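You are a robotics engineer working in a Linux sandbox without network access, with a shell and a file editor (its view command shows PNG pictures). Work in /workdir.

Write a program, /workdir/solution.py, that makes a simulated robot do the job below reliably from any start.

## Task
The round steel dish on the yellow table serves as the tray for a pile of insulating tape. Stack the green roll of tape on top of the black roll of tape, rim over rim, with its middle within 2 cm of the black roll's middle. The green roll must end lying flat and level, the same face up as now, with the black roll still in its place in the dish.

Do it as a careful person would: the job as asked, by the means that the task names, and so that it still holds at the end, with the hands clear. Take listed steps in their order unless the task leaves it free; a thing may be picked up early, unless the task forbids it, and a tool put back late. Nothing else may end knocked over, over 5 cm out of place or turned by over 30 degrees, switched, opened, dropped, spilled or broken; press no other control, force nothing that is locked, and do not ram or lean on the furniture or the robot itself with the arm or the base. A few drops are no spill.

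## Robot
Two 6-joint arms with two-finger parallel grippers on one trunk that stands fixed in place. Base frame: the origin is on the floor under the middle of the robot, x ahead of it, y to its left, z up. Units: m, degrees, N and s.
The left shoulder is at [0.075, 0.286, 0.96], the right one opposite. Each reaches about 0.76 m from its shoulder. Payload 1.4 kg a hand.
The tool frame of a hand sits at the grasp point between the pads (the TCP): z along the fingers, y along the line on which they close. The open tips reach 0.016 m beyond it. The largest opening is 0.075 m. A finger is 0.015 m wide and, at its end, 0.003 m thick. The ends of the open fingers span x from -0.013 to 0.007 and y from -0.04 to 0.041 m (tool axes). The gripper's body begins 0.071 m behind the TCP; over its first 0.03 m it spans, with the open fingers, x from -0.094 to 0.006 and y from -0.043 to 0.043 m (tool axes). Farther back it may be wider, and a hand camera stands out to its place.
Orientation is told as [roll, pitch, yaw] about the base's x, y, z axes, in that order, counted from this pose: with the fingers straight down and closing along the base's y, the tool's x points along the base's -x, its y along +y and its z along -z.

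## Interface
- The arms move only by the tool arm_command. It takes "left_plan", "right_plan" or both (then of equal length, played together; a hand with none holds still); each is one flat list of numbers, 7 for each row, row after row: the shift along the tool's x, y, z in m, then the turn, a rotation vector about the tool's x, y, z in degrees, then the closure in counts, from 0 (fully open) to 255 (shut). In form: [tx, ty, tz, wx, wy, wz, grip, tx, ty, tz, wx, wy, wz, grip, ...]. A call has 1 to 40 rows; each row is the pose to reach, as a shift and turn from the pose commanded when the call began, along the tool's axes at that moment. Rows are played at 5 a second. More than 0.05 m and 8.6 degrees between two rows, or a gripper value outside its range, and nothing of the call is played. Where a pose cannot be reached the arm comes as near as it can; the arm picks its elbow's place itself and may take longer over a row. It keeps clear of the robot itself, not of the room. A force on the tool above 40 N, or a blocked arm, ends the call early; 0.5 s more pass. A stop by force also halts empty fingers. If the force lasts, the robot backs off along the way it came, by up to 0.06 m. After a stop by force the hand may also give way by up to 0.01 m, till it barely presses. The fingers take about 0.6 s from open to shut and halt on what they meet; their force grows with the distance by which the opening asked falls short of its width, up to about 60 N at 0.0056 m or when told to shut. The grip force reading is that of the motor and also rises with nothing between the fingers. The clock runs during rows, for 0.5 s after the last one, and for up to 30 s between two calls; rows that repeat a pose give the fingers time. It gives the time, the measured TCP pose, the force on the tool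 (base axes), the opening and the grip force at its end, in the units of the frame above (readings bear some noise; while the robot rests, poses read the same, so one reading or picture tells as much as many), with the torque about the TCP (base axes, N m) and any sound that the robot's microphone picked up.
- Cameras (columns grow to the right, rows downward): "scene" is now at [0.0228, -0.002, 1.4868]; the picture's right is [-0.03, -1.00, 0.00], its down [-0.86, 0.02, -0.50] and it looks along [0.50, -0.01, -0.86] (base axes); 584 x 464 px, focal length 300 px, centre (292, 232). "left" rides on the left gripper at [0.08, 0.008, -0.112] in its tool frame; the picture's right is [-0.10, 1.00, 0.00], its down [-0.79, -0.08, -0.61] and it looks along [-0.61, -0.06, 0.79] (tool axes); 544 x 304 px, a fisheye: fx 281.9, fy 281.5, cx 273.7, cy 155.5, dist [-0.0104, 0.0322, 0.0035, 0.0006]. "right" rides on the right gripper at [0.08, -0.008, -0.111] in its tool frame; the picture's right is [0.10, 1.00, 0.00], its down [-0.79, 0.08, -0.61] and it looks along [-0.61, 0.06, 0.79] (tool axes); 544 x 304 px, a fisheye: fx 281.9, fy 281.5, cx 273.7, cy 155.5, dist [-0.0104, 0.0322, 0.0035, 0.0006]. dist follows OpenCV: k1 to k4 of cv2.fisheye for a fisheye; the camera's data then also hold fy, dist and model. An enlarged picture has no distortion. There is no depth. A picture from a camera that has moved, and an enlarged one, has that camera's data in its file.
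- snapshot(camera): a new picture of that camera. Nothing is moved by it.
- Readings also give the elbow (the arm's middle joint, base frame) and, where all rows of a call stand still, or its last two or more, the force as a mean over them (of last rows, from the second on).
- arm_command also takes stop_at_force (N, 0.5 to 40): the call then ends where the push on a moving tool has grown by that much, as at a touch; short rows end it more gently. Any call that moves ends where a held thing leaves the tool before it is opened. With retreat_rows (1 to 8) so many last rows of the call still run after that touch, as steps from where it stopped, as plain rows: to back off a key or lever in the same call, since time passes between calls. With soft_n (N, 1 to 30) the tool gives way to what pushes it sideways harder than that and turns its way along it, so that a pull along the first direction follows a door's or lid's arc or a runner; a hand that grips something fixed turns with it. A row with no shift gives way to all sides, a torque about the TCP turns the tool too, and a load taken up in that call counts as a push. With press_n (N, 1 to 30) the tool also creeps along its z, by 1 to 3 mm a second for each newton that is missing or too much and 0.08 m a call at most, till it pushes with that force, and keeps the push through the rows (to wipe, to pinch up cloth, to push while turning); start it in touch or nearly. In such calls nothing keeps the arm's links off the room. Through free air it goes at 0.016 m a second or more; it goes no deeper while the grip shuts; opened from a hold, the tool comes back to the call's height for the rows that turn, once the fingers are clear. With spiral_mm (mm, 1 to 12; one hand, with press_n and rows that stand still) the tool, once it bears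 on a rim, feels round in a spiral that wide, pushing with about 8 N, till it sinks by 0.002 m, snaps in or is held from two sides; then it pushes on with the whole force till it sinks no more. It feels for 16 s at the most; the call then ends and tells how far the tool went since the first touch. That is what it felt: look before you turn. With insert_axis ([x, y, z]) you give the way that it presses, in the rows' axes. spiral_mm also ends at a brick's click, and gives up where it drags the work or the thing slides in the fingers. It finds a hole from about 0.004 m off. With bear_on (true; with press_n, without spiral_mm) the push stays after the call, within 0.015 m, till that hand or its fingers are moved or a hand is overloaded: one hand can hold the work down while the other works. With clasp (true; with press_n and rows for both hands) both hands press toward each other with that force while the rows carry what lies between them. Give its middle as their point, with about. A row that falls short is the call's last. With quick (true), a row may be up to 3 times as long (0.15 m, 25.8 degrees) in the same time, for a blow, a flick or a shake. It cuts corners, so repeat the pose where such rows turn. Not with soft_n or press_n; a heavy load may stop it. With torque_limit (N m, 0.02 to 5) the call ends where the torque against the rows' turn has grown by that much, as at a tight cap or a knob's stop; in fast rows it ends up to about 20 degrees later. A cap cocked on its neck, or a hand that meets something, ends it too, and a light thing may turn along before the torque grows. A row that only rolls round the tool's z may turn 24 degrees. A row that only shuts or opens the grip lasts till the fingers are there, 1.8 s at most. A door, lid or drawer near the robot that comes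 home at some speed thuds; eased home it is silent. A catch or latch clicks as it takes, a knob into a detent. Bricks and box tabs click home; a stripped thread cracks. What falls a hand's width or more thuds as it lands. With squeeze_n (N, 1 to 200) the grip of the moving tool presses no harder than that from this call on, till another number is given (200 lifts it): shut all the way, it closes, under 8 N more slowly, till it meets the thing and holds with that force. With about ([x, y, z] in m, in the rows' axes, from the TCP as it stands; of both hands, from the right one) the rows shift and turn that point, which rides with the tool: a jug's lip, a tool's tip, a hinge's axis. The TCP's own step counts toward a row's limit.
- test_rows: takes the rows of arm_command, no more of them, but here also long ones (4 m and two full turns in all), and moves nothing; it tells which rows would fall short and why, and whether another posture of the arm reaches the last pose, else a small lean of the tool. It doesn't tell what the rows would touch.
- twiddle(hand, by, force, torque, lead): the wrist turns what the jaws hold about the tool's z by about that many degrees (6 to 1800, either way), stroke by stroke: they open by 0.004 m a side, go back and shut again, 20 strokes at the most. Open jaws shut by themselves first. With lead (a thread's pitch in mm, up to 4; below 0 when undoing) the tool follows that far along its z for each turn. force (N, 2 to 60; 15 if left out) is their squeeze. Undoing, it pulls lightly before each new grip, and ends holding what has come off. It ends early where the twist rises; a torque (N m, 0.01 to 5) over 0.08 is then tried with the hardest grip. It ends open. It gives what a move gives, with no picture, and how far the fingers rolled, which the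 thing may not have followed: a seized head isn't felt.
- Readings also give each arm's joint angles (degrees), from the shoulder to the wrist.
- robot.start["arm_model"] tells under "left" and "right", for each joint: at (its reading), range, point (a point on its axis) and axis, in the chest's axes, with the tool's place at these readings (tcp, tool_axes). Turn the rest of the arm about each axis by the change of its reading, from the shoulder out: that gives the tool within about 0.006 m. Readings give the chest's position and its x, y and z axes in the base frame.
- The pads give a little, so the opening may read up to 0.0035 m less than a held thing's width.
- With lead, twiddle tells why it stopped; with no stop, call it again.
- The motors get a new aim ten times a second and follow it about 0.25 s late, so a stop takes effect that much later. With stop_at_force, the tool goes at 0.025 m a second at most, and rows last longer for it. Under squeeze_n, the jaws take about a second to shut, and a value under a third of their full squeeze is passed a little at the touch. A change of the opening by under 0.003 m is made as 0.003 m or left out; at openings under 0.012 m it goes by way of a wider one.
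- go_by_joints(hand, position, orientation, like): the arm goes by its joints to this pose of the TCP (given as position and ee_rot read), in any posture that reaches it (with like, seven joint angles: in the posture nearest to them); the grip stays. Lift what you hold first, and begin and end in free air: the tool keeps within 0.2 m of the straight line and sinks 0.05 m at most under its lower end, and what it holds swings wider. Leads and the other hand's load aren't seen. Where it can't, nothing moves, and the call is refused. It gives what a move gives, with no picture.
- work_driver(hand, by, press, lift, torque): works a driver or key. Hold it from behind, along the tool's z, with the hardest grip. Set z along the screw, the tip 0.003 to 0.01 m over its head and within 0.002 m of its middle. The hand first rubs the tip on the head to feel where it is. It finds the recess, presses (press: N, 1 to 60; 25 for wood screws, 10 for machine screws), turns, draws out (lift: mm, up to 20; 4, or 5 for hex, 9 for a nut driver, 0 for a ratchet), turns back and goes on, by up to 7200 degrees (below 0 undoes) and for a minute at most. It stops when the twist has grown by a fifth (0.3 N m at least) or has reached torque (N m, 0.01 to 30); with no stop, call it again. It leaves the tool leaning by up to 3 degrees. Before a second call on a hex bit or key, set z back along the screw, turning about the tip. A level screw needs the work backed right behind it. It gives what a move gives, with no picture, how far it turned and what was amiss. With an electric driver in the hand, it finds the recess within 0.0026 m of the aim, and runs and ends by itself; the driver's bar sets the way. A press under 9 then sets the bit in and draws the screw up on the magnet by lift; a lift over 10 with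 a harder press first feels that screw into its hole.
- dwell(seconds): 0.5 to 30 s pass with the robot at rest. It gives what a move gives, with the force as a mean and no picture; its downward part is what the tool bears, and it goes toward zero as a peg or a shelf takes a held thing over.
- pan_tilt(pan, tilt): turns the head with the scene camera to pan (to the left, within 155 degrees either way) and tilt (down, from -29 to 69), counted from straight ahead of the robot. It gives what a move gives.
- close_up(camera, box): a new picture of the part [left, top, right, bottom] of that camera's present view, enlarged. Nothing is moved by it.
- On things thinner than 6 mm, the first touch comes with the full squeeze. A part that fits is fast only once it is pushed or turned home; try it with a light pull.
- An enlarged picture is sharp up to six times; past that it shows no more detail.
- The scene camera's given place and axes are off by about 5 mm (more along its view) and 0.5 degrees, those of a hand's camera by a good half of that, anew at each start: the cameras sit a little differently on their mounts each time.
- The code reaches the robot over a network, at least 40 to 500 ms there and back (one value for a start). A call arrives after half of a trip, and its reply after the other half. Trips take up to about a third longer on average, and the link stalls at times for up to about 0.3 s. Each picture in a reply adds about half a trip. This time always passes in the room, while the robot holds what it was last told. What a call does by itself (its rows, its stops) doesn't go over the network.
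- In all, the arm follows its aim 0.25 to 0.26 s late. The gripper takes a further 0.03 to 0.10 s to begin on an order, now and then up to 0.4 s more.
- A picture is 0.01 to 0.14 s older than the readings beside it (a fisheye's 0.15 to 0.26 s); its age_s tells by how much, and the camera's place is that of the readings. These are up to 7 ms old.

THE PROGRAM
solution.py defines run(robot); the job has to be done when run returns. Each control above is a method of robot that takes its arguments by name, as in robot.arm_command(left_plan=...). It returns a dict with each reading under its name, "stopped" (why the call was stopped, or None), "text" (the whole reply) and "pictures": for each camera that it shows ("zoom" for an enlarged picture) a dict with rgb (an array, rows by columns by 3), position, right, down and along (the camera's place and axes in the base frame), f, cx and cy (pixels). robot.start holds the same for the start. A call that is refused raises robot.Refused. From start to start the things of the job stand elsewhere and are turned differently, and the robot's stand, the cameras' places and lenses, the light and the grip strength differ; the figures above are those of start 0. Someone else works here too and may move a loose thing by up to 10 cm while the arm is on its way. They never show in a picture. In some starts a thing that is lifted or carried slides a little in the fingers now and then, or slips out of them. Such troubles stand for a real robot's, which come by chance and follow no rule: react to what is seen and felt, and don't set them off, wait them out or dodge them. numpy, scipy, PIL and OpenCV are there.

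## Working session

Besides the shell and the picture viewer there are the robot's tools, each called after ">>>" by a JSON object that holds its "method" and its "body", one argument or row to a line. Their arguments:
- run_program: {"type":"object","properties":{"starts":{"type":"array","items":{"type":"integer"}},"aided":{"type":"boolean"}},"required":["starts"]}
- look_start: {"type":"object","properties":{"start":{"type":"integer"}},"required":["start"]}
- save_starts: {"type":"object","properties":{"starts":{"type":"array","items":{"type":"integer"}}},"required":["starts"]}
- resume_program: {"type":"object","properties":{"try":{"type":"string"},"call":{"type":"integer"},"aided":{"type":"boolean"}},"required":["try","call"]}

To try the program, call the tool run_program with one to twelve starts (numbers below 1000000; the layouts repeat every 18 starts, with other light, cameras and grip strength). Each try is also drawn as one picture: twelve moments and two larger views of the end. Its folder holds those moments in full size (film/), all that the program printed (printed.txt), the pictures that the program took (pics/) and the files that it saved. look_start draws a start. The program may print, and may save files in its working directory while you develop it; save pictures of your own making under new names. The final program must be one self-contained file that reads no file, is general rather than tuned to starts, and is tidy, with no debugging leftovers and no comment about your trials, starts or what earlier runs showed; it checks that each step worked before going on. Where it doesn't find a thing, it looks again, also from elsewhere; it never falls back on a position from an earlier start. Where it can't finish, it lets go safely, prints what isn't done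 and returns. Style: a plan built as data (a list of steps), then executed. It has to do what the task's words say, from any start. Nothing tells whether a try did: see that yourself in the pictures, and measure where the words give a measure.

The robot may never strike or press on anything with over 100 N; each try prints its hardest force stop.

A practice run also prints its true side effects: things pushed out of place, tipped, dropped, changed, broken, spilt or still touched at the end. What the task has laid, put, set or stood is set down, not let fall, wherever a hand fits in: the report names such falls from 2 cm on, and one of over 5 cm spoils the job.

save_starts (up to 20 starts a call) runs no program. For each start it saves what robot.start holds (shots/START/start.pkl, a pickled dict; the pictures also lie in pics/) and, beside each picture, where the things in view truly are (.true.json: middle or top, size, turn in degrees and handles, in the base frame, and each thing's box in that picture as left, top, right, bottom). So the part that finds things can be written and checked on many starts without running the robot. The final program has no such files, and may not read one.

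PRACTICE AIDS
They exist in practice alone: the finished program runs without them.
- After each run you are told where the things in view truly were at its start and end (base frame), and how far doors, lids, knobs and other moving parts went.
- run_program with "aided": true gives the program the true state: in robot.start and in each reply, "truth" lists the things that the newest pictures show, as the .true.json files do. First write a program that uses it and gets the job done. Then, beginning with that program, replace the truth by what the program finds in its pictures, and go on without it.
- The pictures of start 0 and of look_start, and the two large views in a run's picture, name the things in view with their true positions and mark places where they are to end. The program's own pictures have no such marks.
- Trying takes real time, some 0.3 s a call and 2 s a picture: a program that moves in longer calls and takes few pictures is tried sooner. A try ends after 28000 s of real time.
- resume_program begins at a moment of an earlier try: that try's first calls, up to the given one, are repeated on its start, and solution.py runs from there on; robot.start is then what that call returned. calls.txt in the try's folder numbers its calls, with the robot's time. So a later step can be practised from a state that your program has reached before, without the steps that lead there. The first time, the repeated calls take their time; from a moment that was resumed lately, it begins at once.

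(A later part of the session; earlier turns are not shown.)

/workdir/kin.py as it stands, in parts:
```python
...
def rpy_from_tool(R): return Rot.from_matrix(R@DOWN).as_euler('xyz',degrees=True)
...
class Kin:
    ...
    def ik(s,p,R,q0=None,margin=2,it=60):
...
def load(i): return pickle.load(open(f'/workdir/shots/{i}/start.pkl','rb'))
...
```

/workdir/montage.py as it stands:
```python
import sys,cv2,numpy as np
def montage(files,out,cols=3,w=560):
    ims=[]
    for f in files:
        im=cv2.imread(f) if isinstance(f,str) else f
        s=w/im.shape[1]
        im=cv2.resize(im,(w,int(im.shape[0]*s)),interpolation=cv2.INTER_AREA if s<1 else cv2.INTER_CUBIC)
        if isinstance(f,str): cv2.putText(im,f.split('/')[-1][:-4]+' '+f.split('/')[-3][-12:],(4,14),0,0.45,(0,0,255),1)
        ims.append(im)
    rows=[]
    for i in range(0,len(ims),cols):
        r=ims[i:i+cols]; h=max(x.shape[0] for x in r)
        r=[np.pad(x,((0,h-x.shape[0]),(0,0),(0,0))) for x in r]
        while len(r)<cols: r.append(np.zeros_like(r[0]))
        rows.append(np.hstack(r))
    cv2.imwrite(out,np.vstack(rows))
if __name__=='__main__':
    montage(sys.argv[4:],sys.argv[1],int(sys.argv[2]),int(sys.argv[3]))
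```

```bash
cd /workdir; cat > solution.py <<'E'
import numpy as np, pickle
from scipy.spatial.transform import Rotation as Rot
DOWN=np.diag([-1.,1,-1])
def rotm(axis,deg): return Rot.from_rotvec(np.asarray(axis,float)*np.radians(deg)).as_matrix()
def tool_from_rpy(rpy): return Rot.from_euler('xyz',rpy,degrees=True).as_matrix()@DOWN
def lean_pose(az,lean,roll=0): return rotm([0,0,1],az)@rotm([0,1,0],-lean)@DOWN@rotm([0,0,1],roll)
LOG=[]
class Arm:
    def __init__(s,robot,hand):
        s.robot,s.hand,s.grip=robot,hand,0; s.read(robot.start)
    def read(s,r):
        s.r=r; s.p=np.array(r[s.hand+'_position']); s.R=tool_from_rpy(r[s.hand+'_ee_rot'])
    def move(s,p,R,step=0.035,**kw):
        d=s.R.T@(np.array(p)-s.p); w=Rot.from_matrix(s.R.T@R).as_rotvec(degrees=True)
        n=int(max(np.linalg.norm(d)/step,np.linalg.norm(w)/6))+1
        rows=[v for k in list(range(1,n+1))+[n] for v in [*(d*k/n),*(w*k/n),s.grip]]
        s.read(s.robot.arm_command(**{s.hand+'_plan':[float(v) for v in rows]},**kw))
        e=Rot.from_matrix(s.R@R.T).as_rotvec(degrees=True)
        print(s.hand,'t',s.r['time_s'],'err mm',np.round((s.p-p)*1e3,1),'deg',np.round(e,1),'F',s.r[s.hand+'_force'],'q',s.r[s.hand+'_joint angles'],s.r['stopped'])
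def pix(pic,P):
    v=np.array([pic['right'],pic['down'],pic['along']])@(np.array(P)-pic['position'])
    if 'dist' in pic:
        r=np.hypot(v[0],v[1]); th=np.arctan2(r,v[2]); return np.array([pic['cx'],pic['cy']])+pic['f']*th*v[:2]/r
    return np.array([pic['cx'],pic['cy']])+pic['f']*v[:2]/v[2]
def run(robot):
    T=[o for o in robot.start['truth'] if o['name']=='insulating tape']
    G,B=sorted([np.array(o['centre']) for o in T],key=lambda c:c[2])[0],sorted([np.array(o['centre']) for o in T],key=lambda c:c[2])[-1]
    A={h:Arm(robot,h) for h in ('left','right')}
    def shot(cam,P=None,half=50,tag=''):
        r=robot.snapshot(camera=cam); pic=r['pictures'][cam]
        LOG.append(dict(tag=tag,cam=cam,pic=pic,truth=r['truth'],pose={h:(a.p,a.R) for h,a in A.items()}))
        for Q,hf in (P or []):
            u,v=pix(pic,Q); H,W=pic['rgb'].shape[:2]
            box=[int(max(0,u-hf)),int(max(0,v-hf)),int(min(W,u+hf)),int(min(H,v+hf))]
            if box[2]-box[0]<30 or box[3]-box[1]<30: continue
            r=robot.close_up(camera=cam,box=box)
            LOG.append(dict(tag=tag,cam=cam+'zoom',box=box,pic=r['pictures']['zoom'],truth=r['truth'],pose={h:(a.p,a.R) for h,a in A.items()}))
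    A['left'].move([0.26,0.33,1.0],lean_pose(0,15)); A['right'].move([0.26,-0.33,1.0],lean_pose(0,15))
    robot.pan_tilt(pan=0,tilt=52)
    shot('scene',[(G,35),(B,35),([0.55,0,0.76],110)],tag='park')
    a=A['right']
    az=np.degrees(np.arctan2(G[1]+0.3,G[0]-0.06))
    for lean,d in ((45,0.16),(45,0.10),(45,0.10),(45,0.06),(45,0.06)):
        R=lean_pose(az,lean); a.move(G-R[:,2]*d,R)
        shot('right',[(G,70),(a.p,110)],tag=f'G{d}')
    shot('scene',[(a.p,50)],tag='G')
    a.move(G-R[:,2]*0.16,R)
    az=np.degrees(np.arctan2(B[1]+0.3,B[0]-0.06))
    for lean,d in ((40,0.16),(40,0.10),(40,0.10),(40,0.06)):
        R=lean_pose(az,lean); a.move(B-R[:,2]*d+[0,0,0.02],R)
        shot('right',[(B,90)],tag=f'B{d}')
    shot('scene',[(a.p,50)],tag='B')
    a.move(B-R[:,2]*0.2+[0,0,0.05],R)
    R=lean_pose(40,60,-90); a.move([0.42,0.0,1.05],R)
    shot('scene',[(a.p-0.05*R[:,2],60)],tag='side')
    a.grip=255; a.move([0.42,0.0,1.05],R); a.move([0.42,0.0,1.05],R)
    shot('scene',[(a.p-0.02*R[:,2],40)],tag='side')
    shot('right',[(a.p,70)],tag='closed')
    pickle.dump(LOG,open('log.pkl','wb'))
E
```

```text
(no output)
```

>>> {"method": "run_program", "body": {
  "starts": [13],
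  "aided": true
}}

```text
start 13: the program ran to its end; ended at 35 s after 54 calls; force stops 0; side effects: none; picture: runs/003_start13/film.png
truly, at the start (base frame, m): insulating tape middle [0.624, -0.037, 0.769], turned 99.0 degrees; insulating tape middle [0.497, 0.144, 0.783], turned -45.0 degrees; masking tape middle [0.317, 0.246, 0.772], turned -45.0 degrees; steel parts dish middle [0.497, 0.144, 0.781], turned -45.0 degrees; left table drawer middle [0.336, 0.357, 0.658], slid to 0.0 (shut 0.0, open 0.34)
truly, at the end (base frame, m): insulating tape middle [0.681, -0.102, 0.769], turned 97.0 degrees; insulating tape middle [0.497, 0.144, 0.783], turned -45.0 degrees; masking tape middle [0.317, 0.246, 0.772], turned -45.0 degrees; steel parts dish middle [0.497, 0.144, 0.781], turned -45.0 degrees; left table drawer middle [0.336, 0.357, 0.658], slid to 0.0 (shut 0.0, open 0.34); socket switch middle [0.299, 0.613, 0.794], turned to -12.0 degrees (shut -12.0, open 12.0); cover screw middle [0.553, 0.5, 0.767], turned 120.0 degrees; cover screw middle [0.57, 0.487, 0.767], turned -10.0 degrees; cover screw middle [0.57, 0.517, 0.767], turned -160.0 degrees; spinner knob middle [0.607, 0.496, 0.777], turned -45.0 degrees
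truly, parts that move: left table drawer slides from 0 (shut) to 340 (open) mm: 0 at the start, 0 to 0 on the way, 0 at the end; socket switch turns from -12 (shut) to 12 (open) degrees: -12 at the start, -12 to -12 on the way, -12 at the end; right table drawer slides from 0 (shut) to 340 (open) mm: 0 at the start, 0 to 0 on the way, 0 at the end; ring clasp turns from 0 (shut) to 70 (open) degrees: 50 at the start, 50 to 50 on the way, 50 at the end
left t 1.8 err mm [-2.1  1.3  0. ] deg [0.4 0.4 0.3] F [1.7, -1.0, 2.4] q [-8.7, -19.3, 0.0, 115.2, 69.7, 88.3, -8.2] None
right t 3.8 err mm [ 1.6 -0.1  0. ] deg [-0.3 -0.1 -0.2] F [3.0, 0.1, 1.5] q [-8.3, -19.0, 0.0, 115.0, 69.0, 88.2, -7.9] None
right t 8.8 err mm [-3.6  0.4  4.9] deg [ 0.4  0.3 -0.3] F [-1.4, -0.9, 1.4] q [25.1, 26.8, 0.0, 102.1, 6.2, 90.0, 0.7] None
right t 10.6 err mm [-2.  -0.7 -0.9] deg [-0.3  0.2  0.3] F [-4.8, -2.0, 0.8] q [25.0, 40.2, 0.0, 92.3, 2.8, 89.9, -0.3] None
right t 12.2 err mm [ 0.5  0.9 -0.3] deg [ 0.  -0.2  0.2] F [-5.1, -0.7, 0.8] q [25.0, 40.5, 0.0, 91.9, 2.4, 89.9, -0.2] None
right t 13.9 err mm [1.6 0.9 1.4] deg [ 0.2 -0.6  0.2] F [-1.2, -0.1, 0.6] q [25.0, 49.1, 0.0, 83.3, 2.1, 89.9, -0.2] None
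right t 15.5 err mm [1.6 2.  1.3] deg [ 0.3 -0.2 -0.1] F [-3.4, -0.7, 1.5] q [25.1, 49.2, 0.0, 82.8, 2.7, 90.0, 0.2] None
right t 17.9 err mm [ 2.9  1.7 -5.8] deg [ 0.   0.1 -0. ] F [3.4, 2.2, -0.7] q [25.0, 29.1, 0.0, 101.2, 4.8, 89.9, 0.0] None
right t 19.9 err mm [-2.5 -3.8  3.2] deg [-0.1  0.4 -0.2] F [-5.9, -5.5, -1.7] q [45.3, 29.2, 0.0, 85.7, 25.5, 89.8, 0.2] None
right t 21.5 err mm [-1.2 -1.9  0.6] deg [-0.4  0.4 -0.1] F [-4.4, -4.4, 0.0] q [45.4, 41.2, 0.0, 77.6, 21.7, 89.9, 0.0] None
right t 22.9 err mm [1.4 1.  1.8] deg [ 0.3 -0.2  0. ] F [-2.4, -2.5, 0.5] q [45.4, 41.5, 0.0, 77.1, 21.1, 90.0, 0.0] None
right t 24.5 err mm [-0.8 -1.1 -0.6] deg [-0.2 -0.  -0.2] F [-5.6, -4.5, 0.2] q [45.5, 49.4, 0.0, 70.7, 20.0, 90.2, 0.1] None
right t 27.0 err mm [ 6.   4.5 -8.3] deg [-0.1 -0.1  0.1] F [4.7, 4.1, 0.8] q [45.3, 24.4, 0.0, 81.6, 33.9, 89.9, -0.2] None
right t 30.8 err mm [-4.7  0.2  1.4] deg [-0.1  0.4  0.2] F [0.8, 1.9, -1.6] q [47.9, -1.3, 0.0, 116.6, 5.4, 96.6, -85.9] None
right t 32.7 err mm [-0.6 -0.8  5. ] deg [ 0.4 -0.5  0. ] F [0.1, 0.9, 1.9] q [47.4, -1.3, 0.0, 116.6, 4.3, 96.5, -86.4] None
right t 33.8 err mm [ 0.  -0.7  2.2] deg [ 0.1 -0.2  0. ] F [-1.0, -0.1, 1.3] q [47.4, -0.9, 0.0, 116.7, 4.3, 96.4, -86.4] None
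```

```bash
cd /workdir; ls runs/003_start13 ; python3 - <<'E'
import pickle,cv2,numpy as np
from montage import montage
L=pickle.load(open('runs/003_start13/log.pkl','rb'))
ims=[]
for i,l in enumerate(L):
    g=[o['centre'] for o in l['truth'] if o['name']=='insulating tape']
    print(i,l['tag'],l['cam'],l.get('box'),l['pic']['rgb'].shape,round(l['pic']['f']),g[0], end=' | ')
    im=l['pic']['rgb'][...,::-1].copy(); cv2.putText(im,f"{i} {l['tag']}",(5,25),0,0.8,(0,0,255),2); ims.append(im)
montage([ims[i] for i in (0,3,2,4,7,13,20,22,24,27,28,29)],'pics/m.png',4,440)
montage([ims[i] for i in (-6,-4,-1,15)],'pics/m2.png',2,700)
E
```

```text
calls.txt
film
film.png
log.pkl
pics
printed.txt
solution.py
0 park scene None (464, 584, 3) 244 [0.624, -0.037, 0.769] | 1 park scenezoom [266, 191, 336, 261] (464, 584, 3) 1616 [0.624, -0.037, 0.769] | 2 park scenezoom [215, 217, 285, 287] (464, 584, 3) 1616 [0.624, -0.037, 0.769] | 3 park scenezoom [182, 133, 402, 353] (464, 584, 3) 514 [0.624, -0.037, 0.769] | 4 G0.16 right None (304, 544, 3) 282 [0.624, -0.037, 0.769] | 5 G0.16 rightzoom [201, 0, 341, 118] (544, 544, 3) 959 [0.624, -0.037, 0.769] | 6 G0.16 rightzoom [163, 37, 383, 257] (544, 544, 3) 619 [0.624, -0.037, 0.769] | 7 G0.1 right None (304, 544, 3) 282 [0.664, -0.084, 0.769] | 8 G0.1 rightzoom [202, 5, 342, 145] (544, 544, 3) 955 [0.681, -0.102, 0.769] | 9 G0.1 rightzoom [164, 36, 384, 256] (544, 544, 3) 618 [0.681, -0.102, 0.769] | 10 G0.1 right None (304, 544, 3) 282 [0.681, -0.102, 0.769] | 11 G0.1 rightzoom [202, 2, 342, 142] (544, 544, 3) 948 [0.681, -0.102, 0.769] | 12 G0.1 rightzoom [163, 37, 383, 257] (544, 544, 3) 619 [0.681, -0.102, 0.769] | 13 G0.06 right None (304, 544, 3) 282 [0.681, -0.102, 0.769] | 14 G0.06 rightzoom [203, 20, 343, 160] (544, 544, 3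) 986 [0.681, -0.102, 0.769] | 15 G0.06 rightzoom [163, 37, 383, 257] (544, 544, 3) 619 [0.681, -0.102, 0.769] | 16 G0.06 right None (304, 544, 3) 282 [0.681, -0.102, 0.769] | 17 G0.06 rightzoom [202, 20, 342, 160] (544, 544, 3) 986 [0.681, -0.102, 0.769] | 18 G0.06 rightzoom [164, 37, 384, 257] (544, 544, 3) 619 [0.681, -0.102, 0.769] | 19 G scene None (464, 584, 3) 244 [0.681, -0.102, 0.769] | 20 G scenezoom [256, 176, 356, 276] (464, 584, 3) 1132 [0.681, -0.102, 0.769] | 21 B0.16 right None (304, 544, 3) 282 [0.681, -0.102, 0.769] | 22 B0.16 rightzoom [185, 0, 365, 126] (544, 544, 3) 734 [0.681, -0.102, 0.769] | 23 B0.1 right None (304, 544, 3) 282 [0.681, -0.102, 0.769] | 24 B0.1 rightzoom [185, 0, 365, 143] (544, 544, 3) 734 [0.681, -0.102, 0.769] | 25 B0.1 right None (304, 544, 3) 282 [0.681, -0.102, 0.769] | 26 B0.1 rightzoom [186, 0, 366, 137] (544, 544, 3) 734 [0.681, -0.102, 0.769] | 27 B0.06 right None (304, 544, 3) 282 [0.681, -0.102, 0.769] | 28 B0.06 rightzoom [186, 0, 366, 159] (544, 544, 3) 734 [0.681, -0.102, 0.769] | 29 B scene None (464, 584, 3) 244 [0.681, -0.102, 0.769] | 30 B scenezoom [206, 198, 306, 298] (464, 584, 3) 1132 [0.681, -0.102, 0.769] | 31 side scene None (464, 584, 3) 244 [0.681, -0.102, 0.769] | 32 side scenezoom [244, 163, 364, 283] (464, 584, 3) 943 [0.681, -0.102, 0.769] | 33 side scene None (464, 584, 3) 244 [0.681, -0.102, 0.769] | 34 side scenezoom [257, 179, 337, 259] (464, 584, 3) 1414 [0.681, -0.102, 0.769] | 35 closed right None (304, 544, 3) 282 [0.681, -0.102, 0.769] | 36 closed rightzoom [203, 77, 343, 217] (544, 544, 3) 1043 [0.681, -0.102, 0.769] | 
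```

View /workdir/pics/m.png

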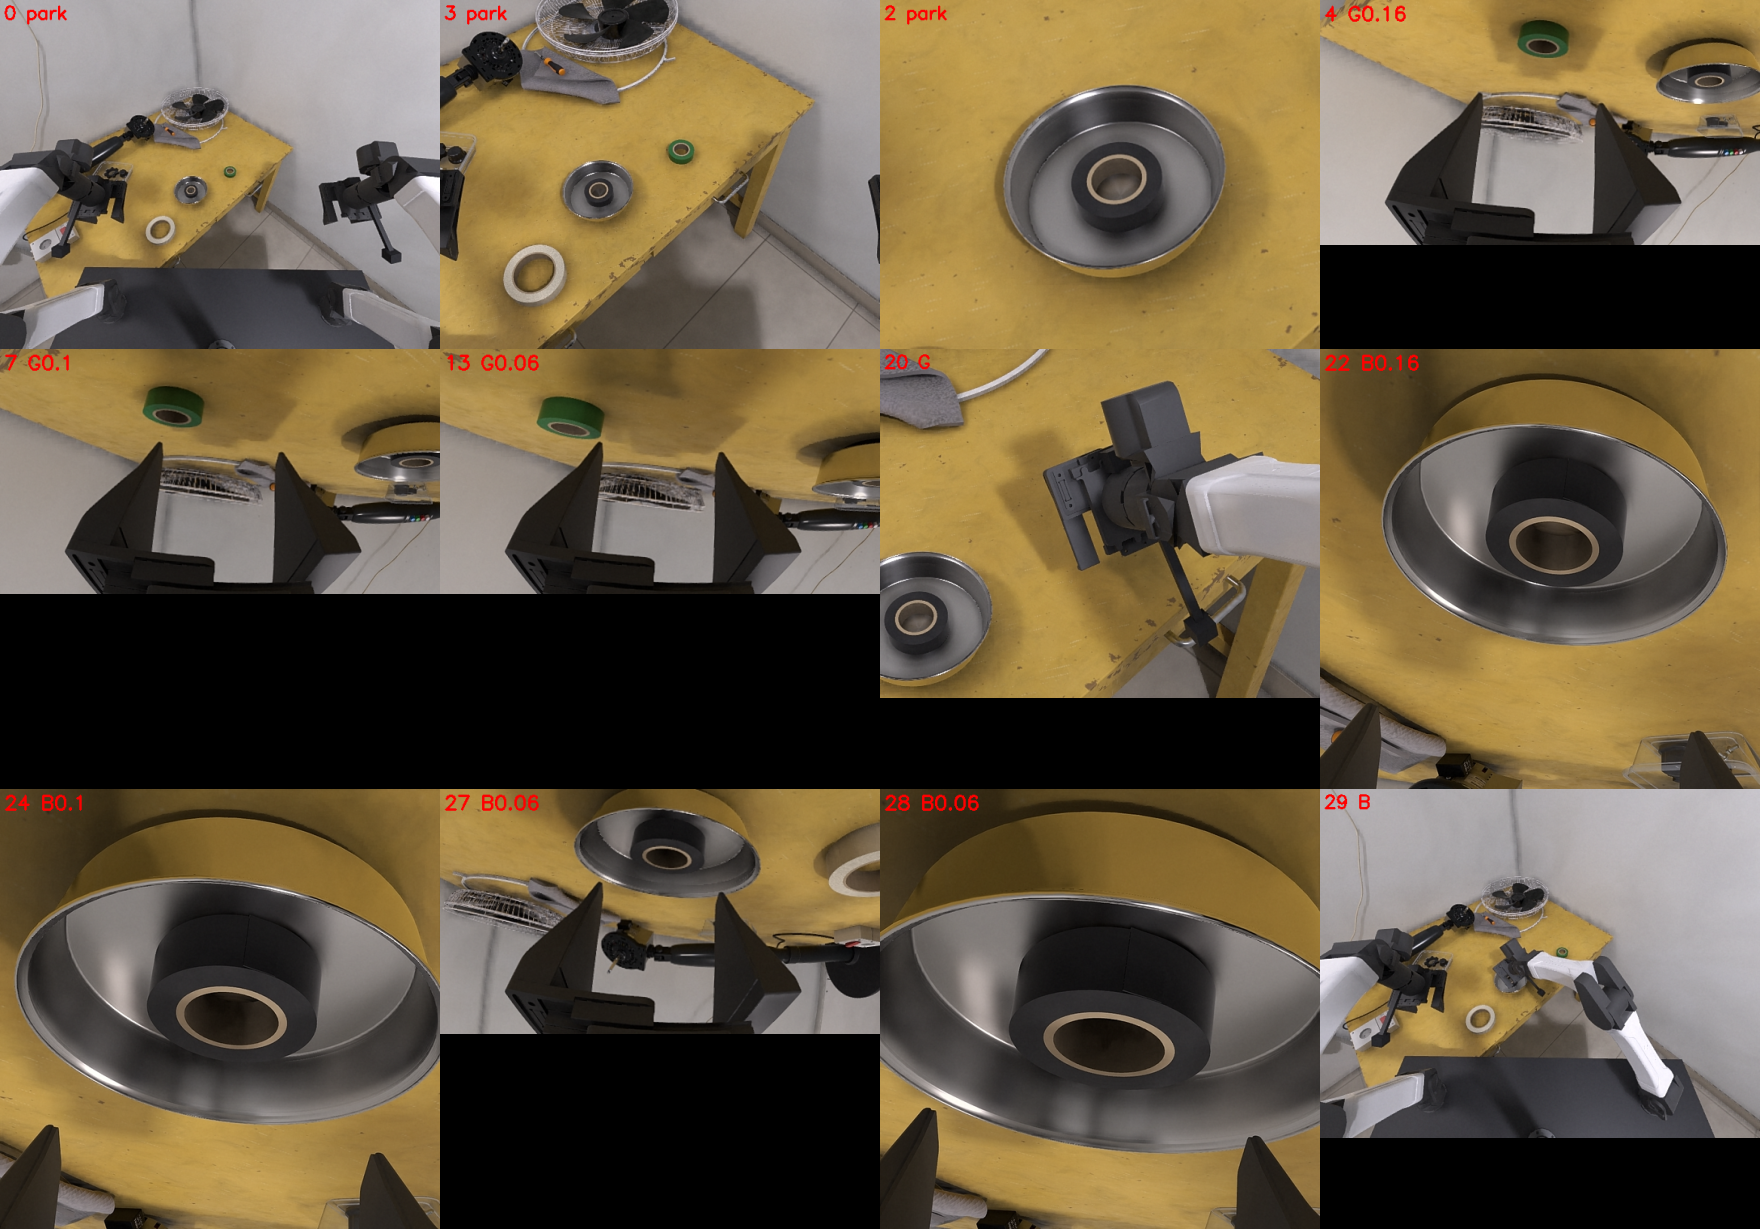

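```bash
cd /workdir; python3 - <<'E'
import pickle,cv2,numpy as np
from montage import montage
from solution import pix
L=pickle.load(open('runs/003_start13/log.pkl','rb'))
ims=[]
for i in (32,34,36,15):
    l=L[i]; im=l['pic']['rgb'][...,::-1].copy(); p,R=l['pose']['right']
    im=np.clip(255*(im/255.)**0.6,0,255).astype(np.uint8)
    y=0.0375 if i in (32,15) else 0
    for sg in (1,-1):
      for P,c in (([0,sg*y,0],(0,0,255)),([0.007,sg*y,0.016],(0,255,0)),([-0.013,sg*y,0.016],(0,255,0)),([0,sg*y,0.016],(255,0,0)),([0.08,-0.008,-0.111],(0,0,255))):
        u=pix(l['pic'],p+R@P)
        if np.all(np.abs(u)<2000): cv2.circle(im,tuple(int(v) for v in u),2,c,-1)
    ims.append(im)
montage(ims,'pics/m2.png',2,700)
E
```

```text
(no output)
```

View /workdir/pics/m2.png

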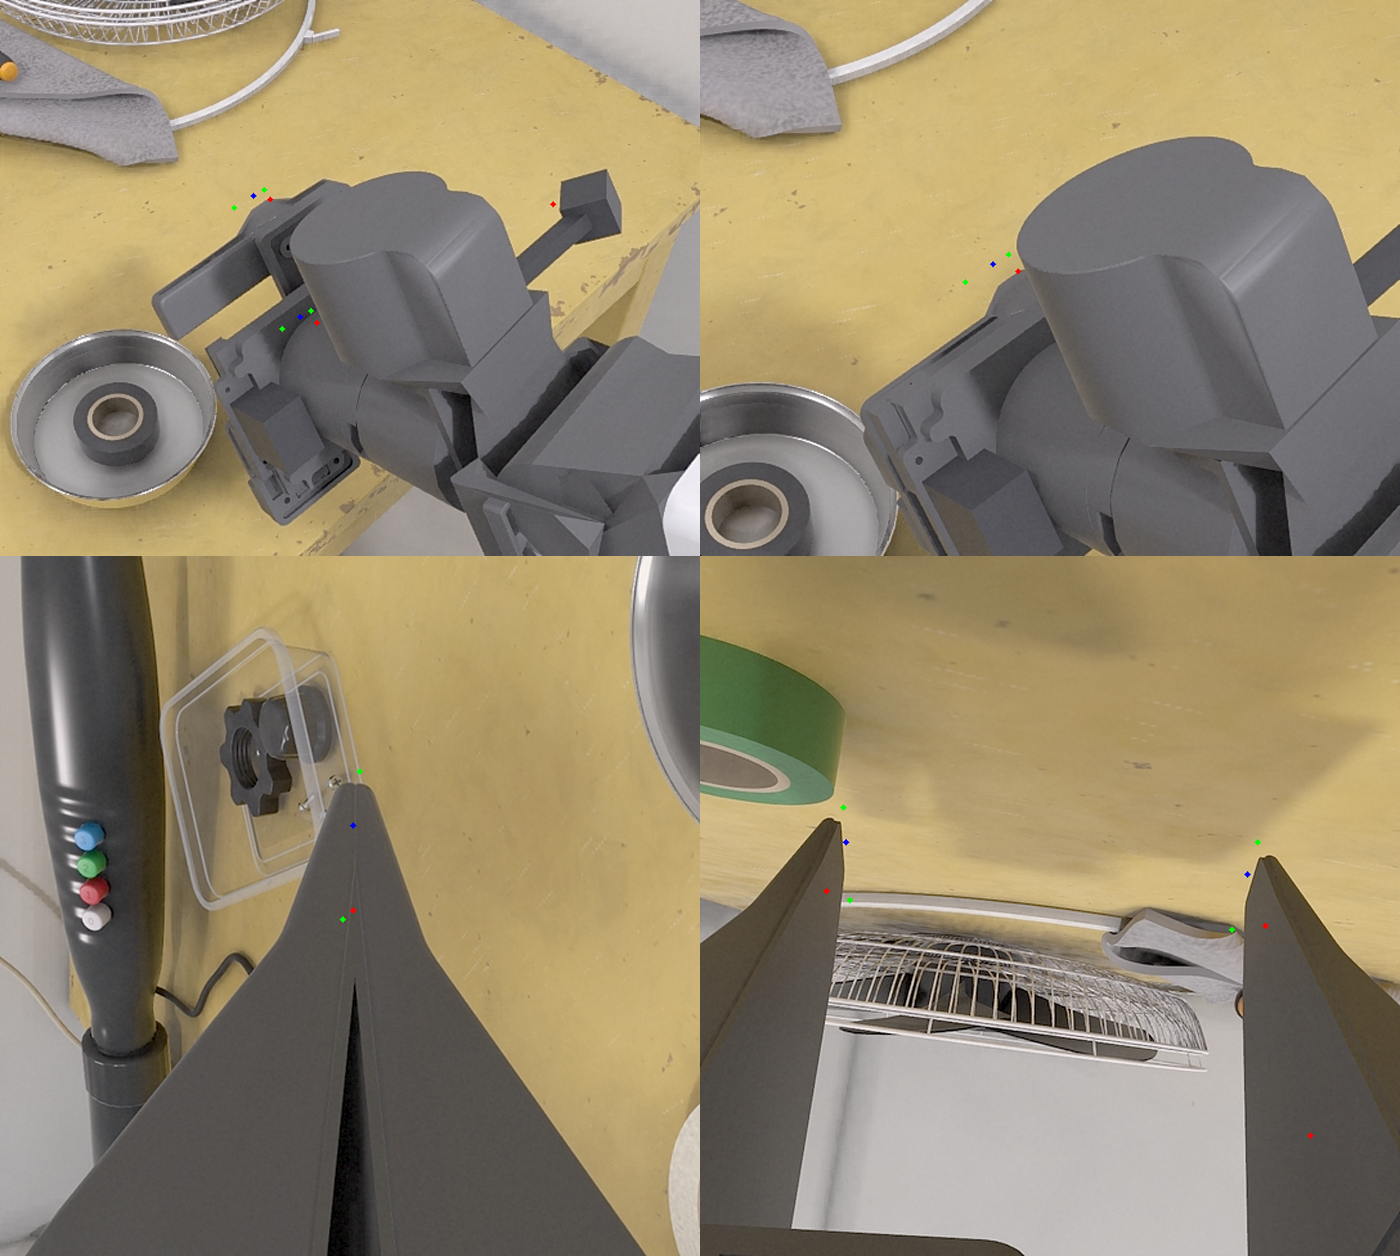

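```bash
cd /workdir; python3 - <<'E'
from kin import *
s=load(2); k=Kin(s,'right')
cam=np.array([0.03,0,1.49])
for p in ([0.33,0.08,1.08],[0.36,0.1,1.1],[0.3,0.1,1.12]):
  v=np.array(p)-cam; v/=np.linalg.norm(v)
  z=np.array([0,1.,0]); z-=v*(v@z); z/=np.linalg.norm(z)
  for sg in (1,-1):
    y=sg*v; R=np.array([np.cross(y,z),y,z]).T
    q,e=k.ik(np.array(p),R,it=200); print(p,sg,np.round(q),round(e,4),np.round(rpy_from_tool(R)))
E
python3 - <<'E'
src=open('/workdir/solution.py').read()
i=src.index("    A['left'].move([0.26,0.33,1.0]")
src=src[:i]+'''    A['left'].move([0.26,0.38,1.0],lean_pose(0,15)); A['right'].move([0.26,-0.33,1.0],lean_pose(0,15))
    robot.pan_tilt(pan=10,tilt=50)
    a=A['right']
    a.move([0.4,-0.1,1.08],lean_pose(40,60,-30))
    p=np.array([0.36,0.1,1.1]); v=p-[0.03,0,1.49]; v/=np.linalg.norm(v)
    z=np.array([0,1.,0]); z-=v*(v@z); z/=np.linalg.norm(z); y=SG*v; R=np.array([np.cross(y,z),y,z]).T
    a.move(p,R); a.move(p,R)
    shot('scene',[(a.p-0.05*R[:,2],75),(a.p-0.02*R[:,2],32)],tag='side')
    a.grip=255; a.move(p,R); a.move(p,R)
    shot('scene',[(a.p-0.02*R[:,2],32)],tag='side')
    a.grip=0
    R=R@rotm([0,0,1],-SG*-90*0+ROLL); a.move(p,R); a.move(p,R)
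    shot('scene',[(a.p-0.05*R[:,2],75)],tag='side')
    pickle.dump(LOG,open('log.pkl','wb'))
'''
open('/workdir/exp2.py','w').write(src)
E
```

```text
[0.33, 0.08, 1.08] 1 [ 36.  49. 121. -86.  23. 116.] 0.4528 [-99.  36. 180.]
[0.33, 0.08, 1.08] -1 [ 34.  19. 119. -63.  29.  66.] 0.0 [ 99. -36.  -0.]
[0.36, 0.1, 1.1] 1 [ 37.  44. 113. -82.  30. 116.] 0.4555 [-101.   40. -180.]
[0.36, 0.1, 1.1] -1 [ 34.  25. 106. -60.  28.  66.] 0.0 [101. -40.   0.]
[0.3, 0.1, 1.12] 1 [ 42.  40. 122. -86.  31. 116.] 0.466 [-102.   36. -180.]
[0.3, 0.1, 1.12] -1 [ 39.  15. 117. -61.  33.  69.] 0.0 [102. -36.   0.]
```

```bash
cd /workdir; sed -e 's/^LOG=\[\]/LOG=[];SG=-1;ROLL=-90/' exp2.py > solution.py
```

```text
(no output)
```

>>> {"method": "run_program", "body": {
  "starts": [0],
  "aided": true
}}

```text
start 0: the program ran to its end; ended at 27 s after 17 calls; force stops 0; side effects: none; picture: runs/004_start0/film.png
truly, at the start (base frame, m): insulating tape middle [0.596, -0.157, 0.769], turned 13.0 degrees; insulating tape middle [0.496, 0.126, 0.783], turned -45.0 degrees; masking tape middle [0.316, 0.229, 0.772], turned -45.0 degrees; steel parts dish middle [0.496, 0.126, 0.781], turned -45.0 degrees; left table drawer middle [0.336, 0.286, 0.658], slid to 0.0 (shut 0.0, open 0.34)
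truly, at the end (base frame, m): insulating tape middle [0.496, 0.126, 0.783], turned -45.0 degrees; socket switch middle [0.299, 0.542, 0.794], turned to -12.0 degrees (shut -12.0, open 12.0); masking tape middle [0.316, 0.229, 0.772], turned -45.0 degrees; steel parts dish middle [0.496, 0.126, 0.781], turned -45.0 degrees; left table drawer middle [0.336, 0.286, 0.658], slid to 0.0 (shut 0.0, open 0.34); parts tub middle [0.593, 0.465, 0.78], turned 173.0 degrees; spinner knob middle [0.607, 0.426, 0.777], turned -45.0 degrees; off button middle [0.566, 0.632, 0.837], slid to -0.0 (shut 0.0, open 0.007); low speed button middle [0.58, 0.619, 0.839], slid to -0.0 (shut 0.0, open 0.007); medium speed button middle [0.594, 0.605, 0.841], slid to -0.0 (shut 0.0, open 0.007); guard nut middle [0.612, 0.488, 0.77], turned -37.0 degrees; high speed button middle [0.608, 0.592, 0.843], slid to -0.0 (shut 0.0, open 0.007)
truly, parts that move: left table drawer slides from 0 (shut) to 340 (open) mm: 0 at the start, 0 to 0 on the way, 0 at the end; socket switch turns from -12 (shut) to 12 (open) degrees: -12 at the start, -12 to -12 on the way, -12 at the end; off button slides from 0 (shut) to 7 (open) mm: -0 at the start, -0 to -0 on the way, -0 at the end; low speed button slides from 0 (shut) to 7 (open) mm: -0 at the start, -0 to -0 on the way, -0 at the end; medium speed button slides from 0 (shut) to 7 (open) mm: -0 at the start, -0 to -0 on the way, -0 at the end; high speed button slides from 0 (shut) to 7 (open) mm: -0 at the start, -0 to -0 on the way, -0 at the end
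left t 2.7 err mm [-4.3 -1.1 -2.6] deg [-0.   0.6  0.3] F [-1.7, -2.5, -2.5] q [-21.8, -16.7, 0.0, 113.9, 69.3, 84.8, -20.9] None
right t 4.5 err mm [0.6 0.  0.3] deg [0.2 0.1 0.1] F [1.8, -2.1, 3.6] q [-8.6, -19.1, 0.0, 115.0, 69.3, 87.6, -8.4] None
right t 9.8 err mm [-2.  -2.5 -2.9] deg [-0.3  0.3 -0.7] F [-2.0, -2.3, -1.3] q [30.9, -15.4, 0.0, 115.2, 20.8, 82.9, -34.3] None
right t 14.0 err mm [-1.2 -0.3  4. ] deg [-0.1 -0.3 -0. ] F [-3.0, -2.8, 0.2] q [33.8, 24.6, 0.0, 106.1, -58.8, 27.7, 65.2] None
right t 15.3 err mm [-0.1  0.3  0.9] deg [-0.1 -0.3  0.1] F [-2.8, -2.2, 0.8] q [33.8, 25.2, 0.0, 106.1, -59.5, 27.7, 65.2] None
right t 17.9 err mm [-0.3  0.7  0.4] deg [ 0.4 -0.2  0.3] F [-3.4, -2.9, 1.1] q [33.8, 25.8, 0.0, 106.1, -61.2, 27.6, 66.3] None
right t 19.2 err mm [ 0.5  0.8 -1.7] deg [-0.1  0.2  0.3] F [-0.4, -0.8, 0.1] q [33.8, 25.8, 0.0, 106.1, -60.2, 27.6, 65.9] None
right t 24.4 err mm [ 2.5  1.3 -4.3] deg [-0.6  0.8  0. ] F [3.4, 1.5, -0.3] q [37.9, 14.5, 0.0, 120.1, -59.9, 31.8, -26.8] None
right t 25.6 err mm [ 0.6 -0.2 -1. ] deg [ 0.1 -0.2 -0.1] F [3.0, 1.1, 1.7] q [37.9, 14.0, 0.0, 120.7, -60.9, 31.8, -27.1] None
```

```bash
cd /workdir; python3 - <<'E'
import pickle,cv2,numpy as np
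from montage import montage
from solution import pix
L=pickle.load(open('runs/004_start0/log.pkl','rb'))
ims=[]
for i in (1,2,4,6):
    l=L[i]; im=l['pic']['rgb'][...,::-1].copy(); p,R=l['pose']['right']
    im=np.clip(255*(im/255.)**0.6,0,255).astype(np.uint8)
    y=0.0375 if i!=4 else 0
    for sg in (1,-1):
      for P,c in (([0,sg*y,0],(0,0,255)),([0.007,sg*y,0.016],(0,255,0)),([-0.013,sg*y,0.016],(0,255,0)),([0,sg*y,0.016],(255,0,0)),([0,sg*y,-0.05],(255,0,255)),([0.08,-0.008,-0.111],(0,0,255))):
        u=pix(l['pic'],p+R@P)
        if np.all(np.abs(u)<2000): cv2.circle(im,tuple(int(v) for v in u),2,c,-1)
    ims.append(im)
montage(ims,'pics/m2.png',2,700)
E
```

```text
(no output)
```

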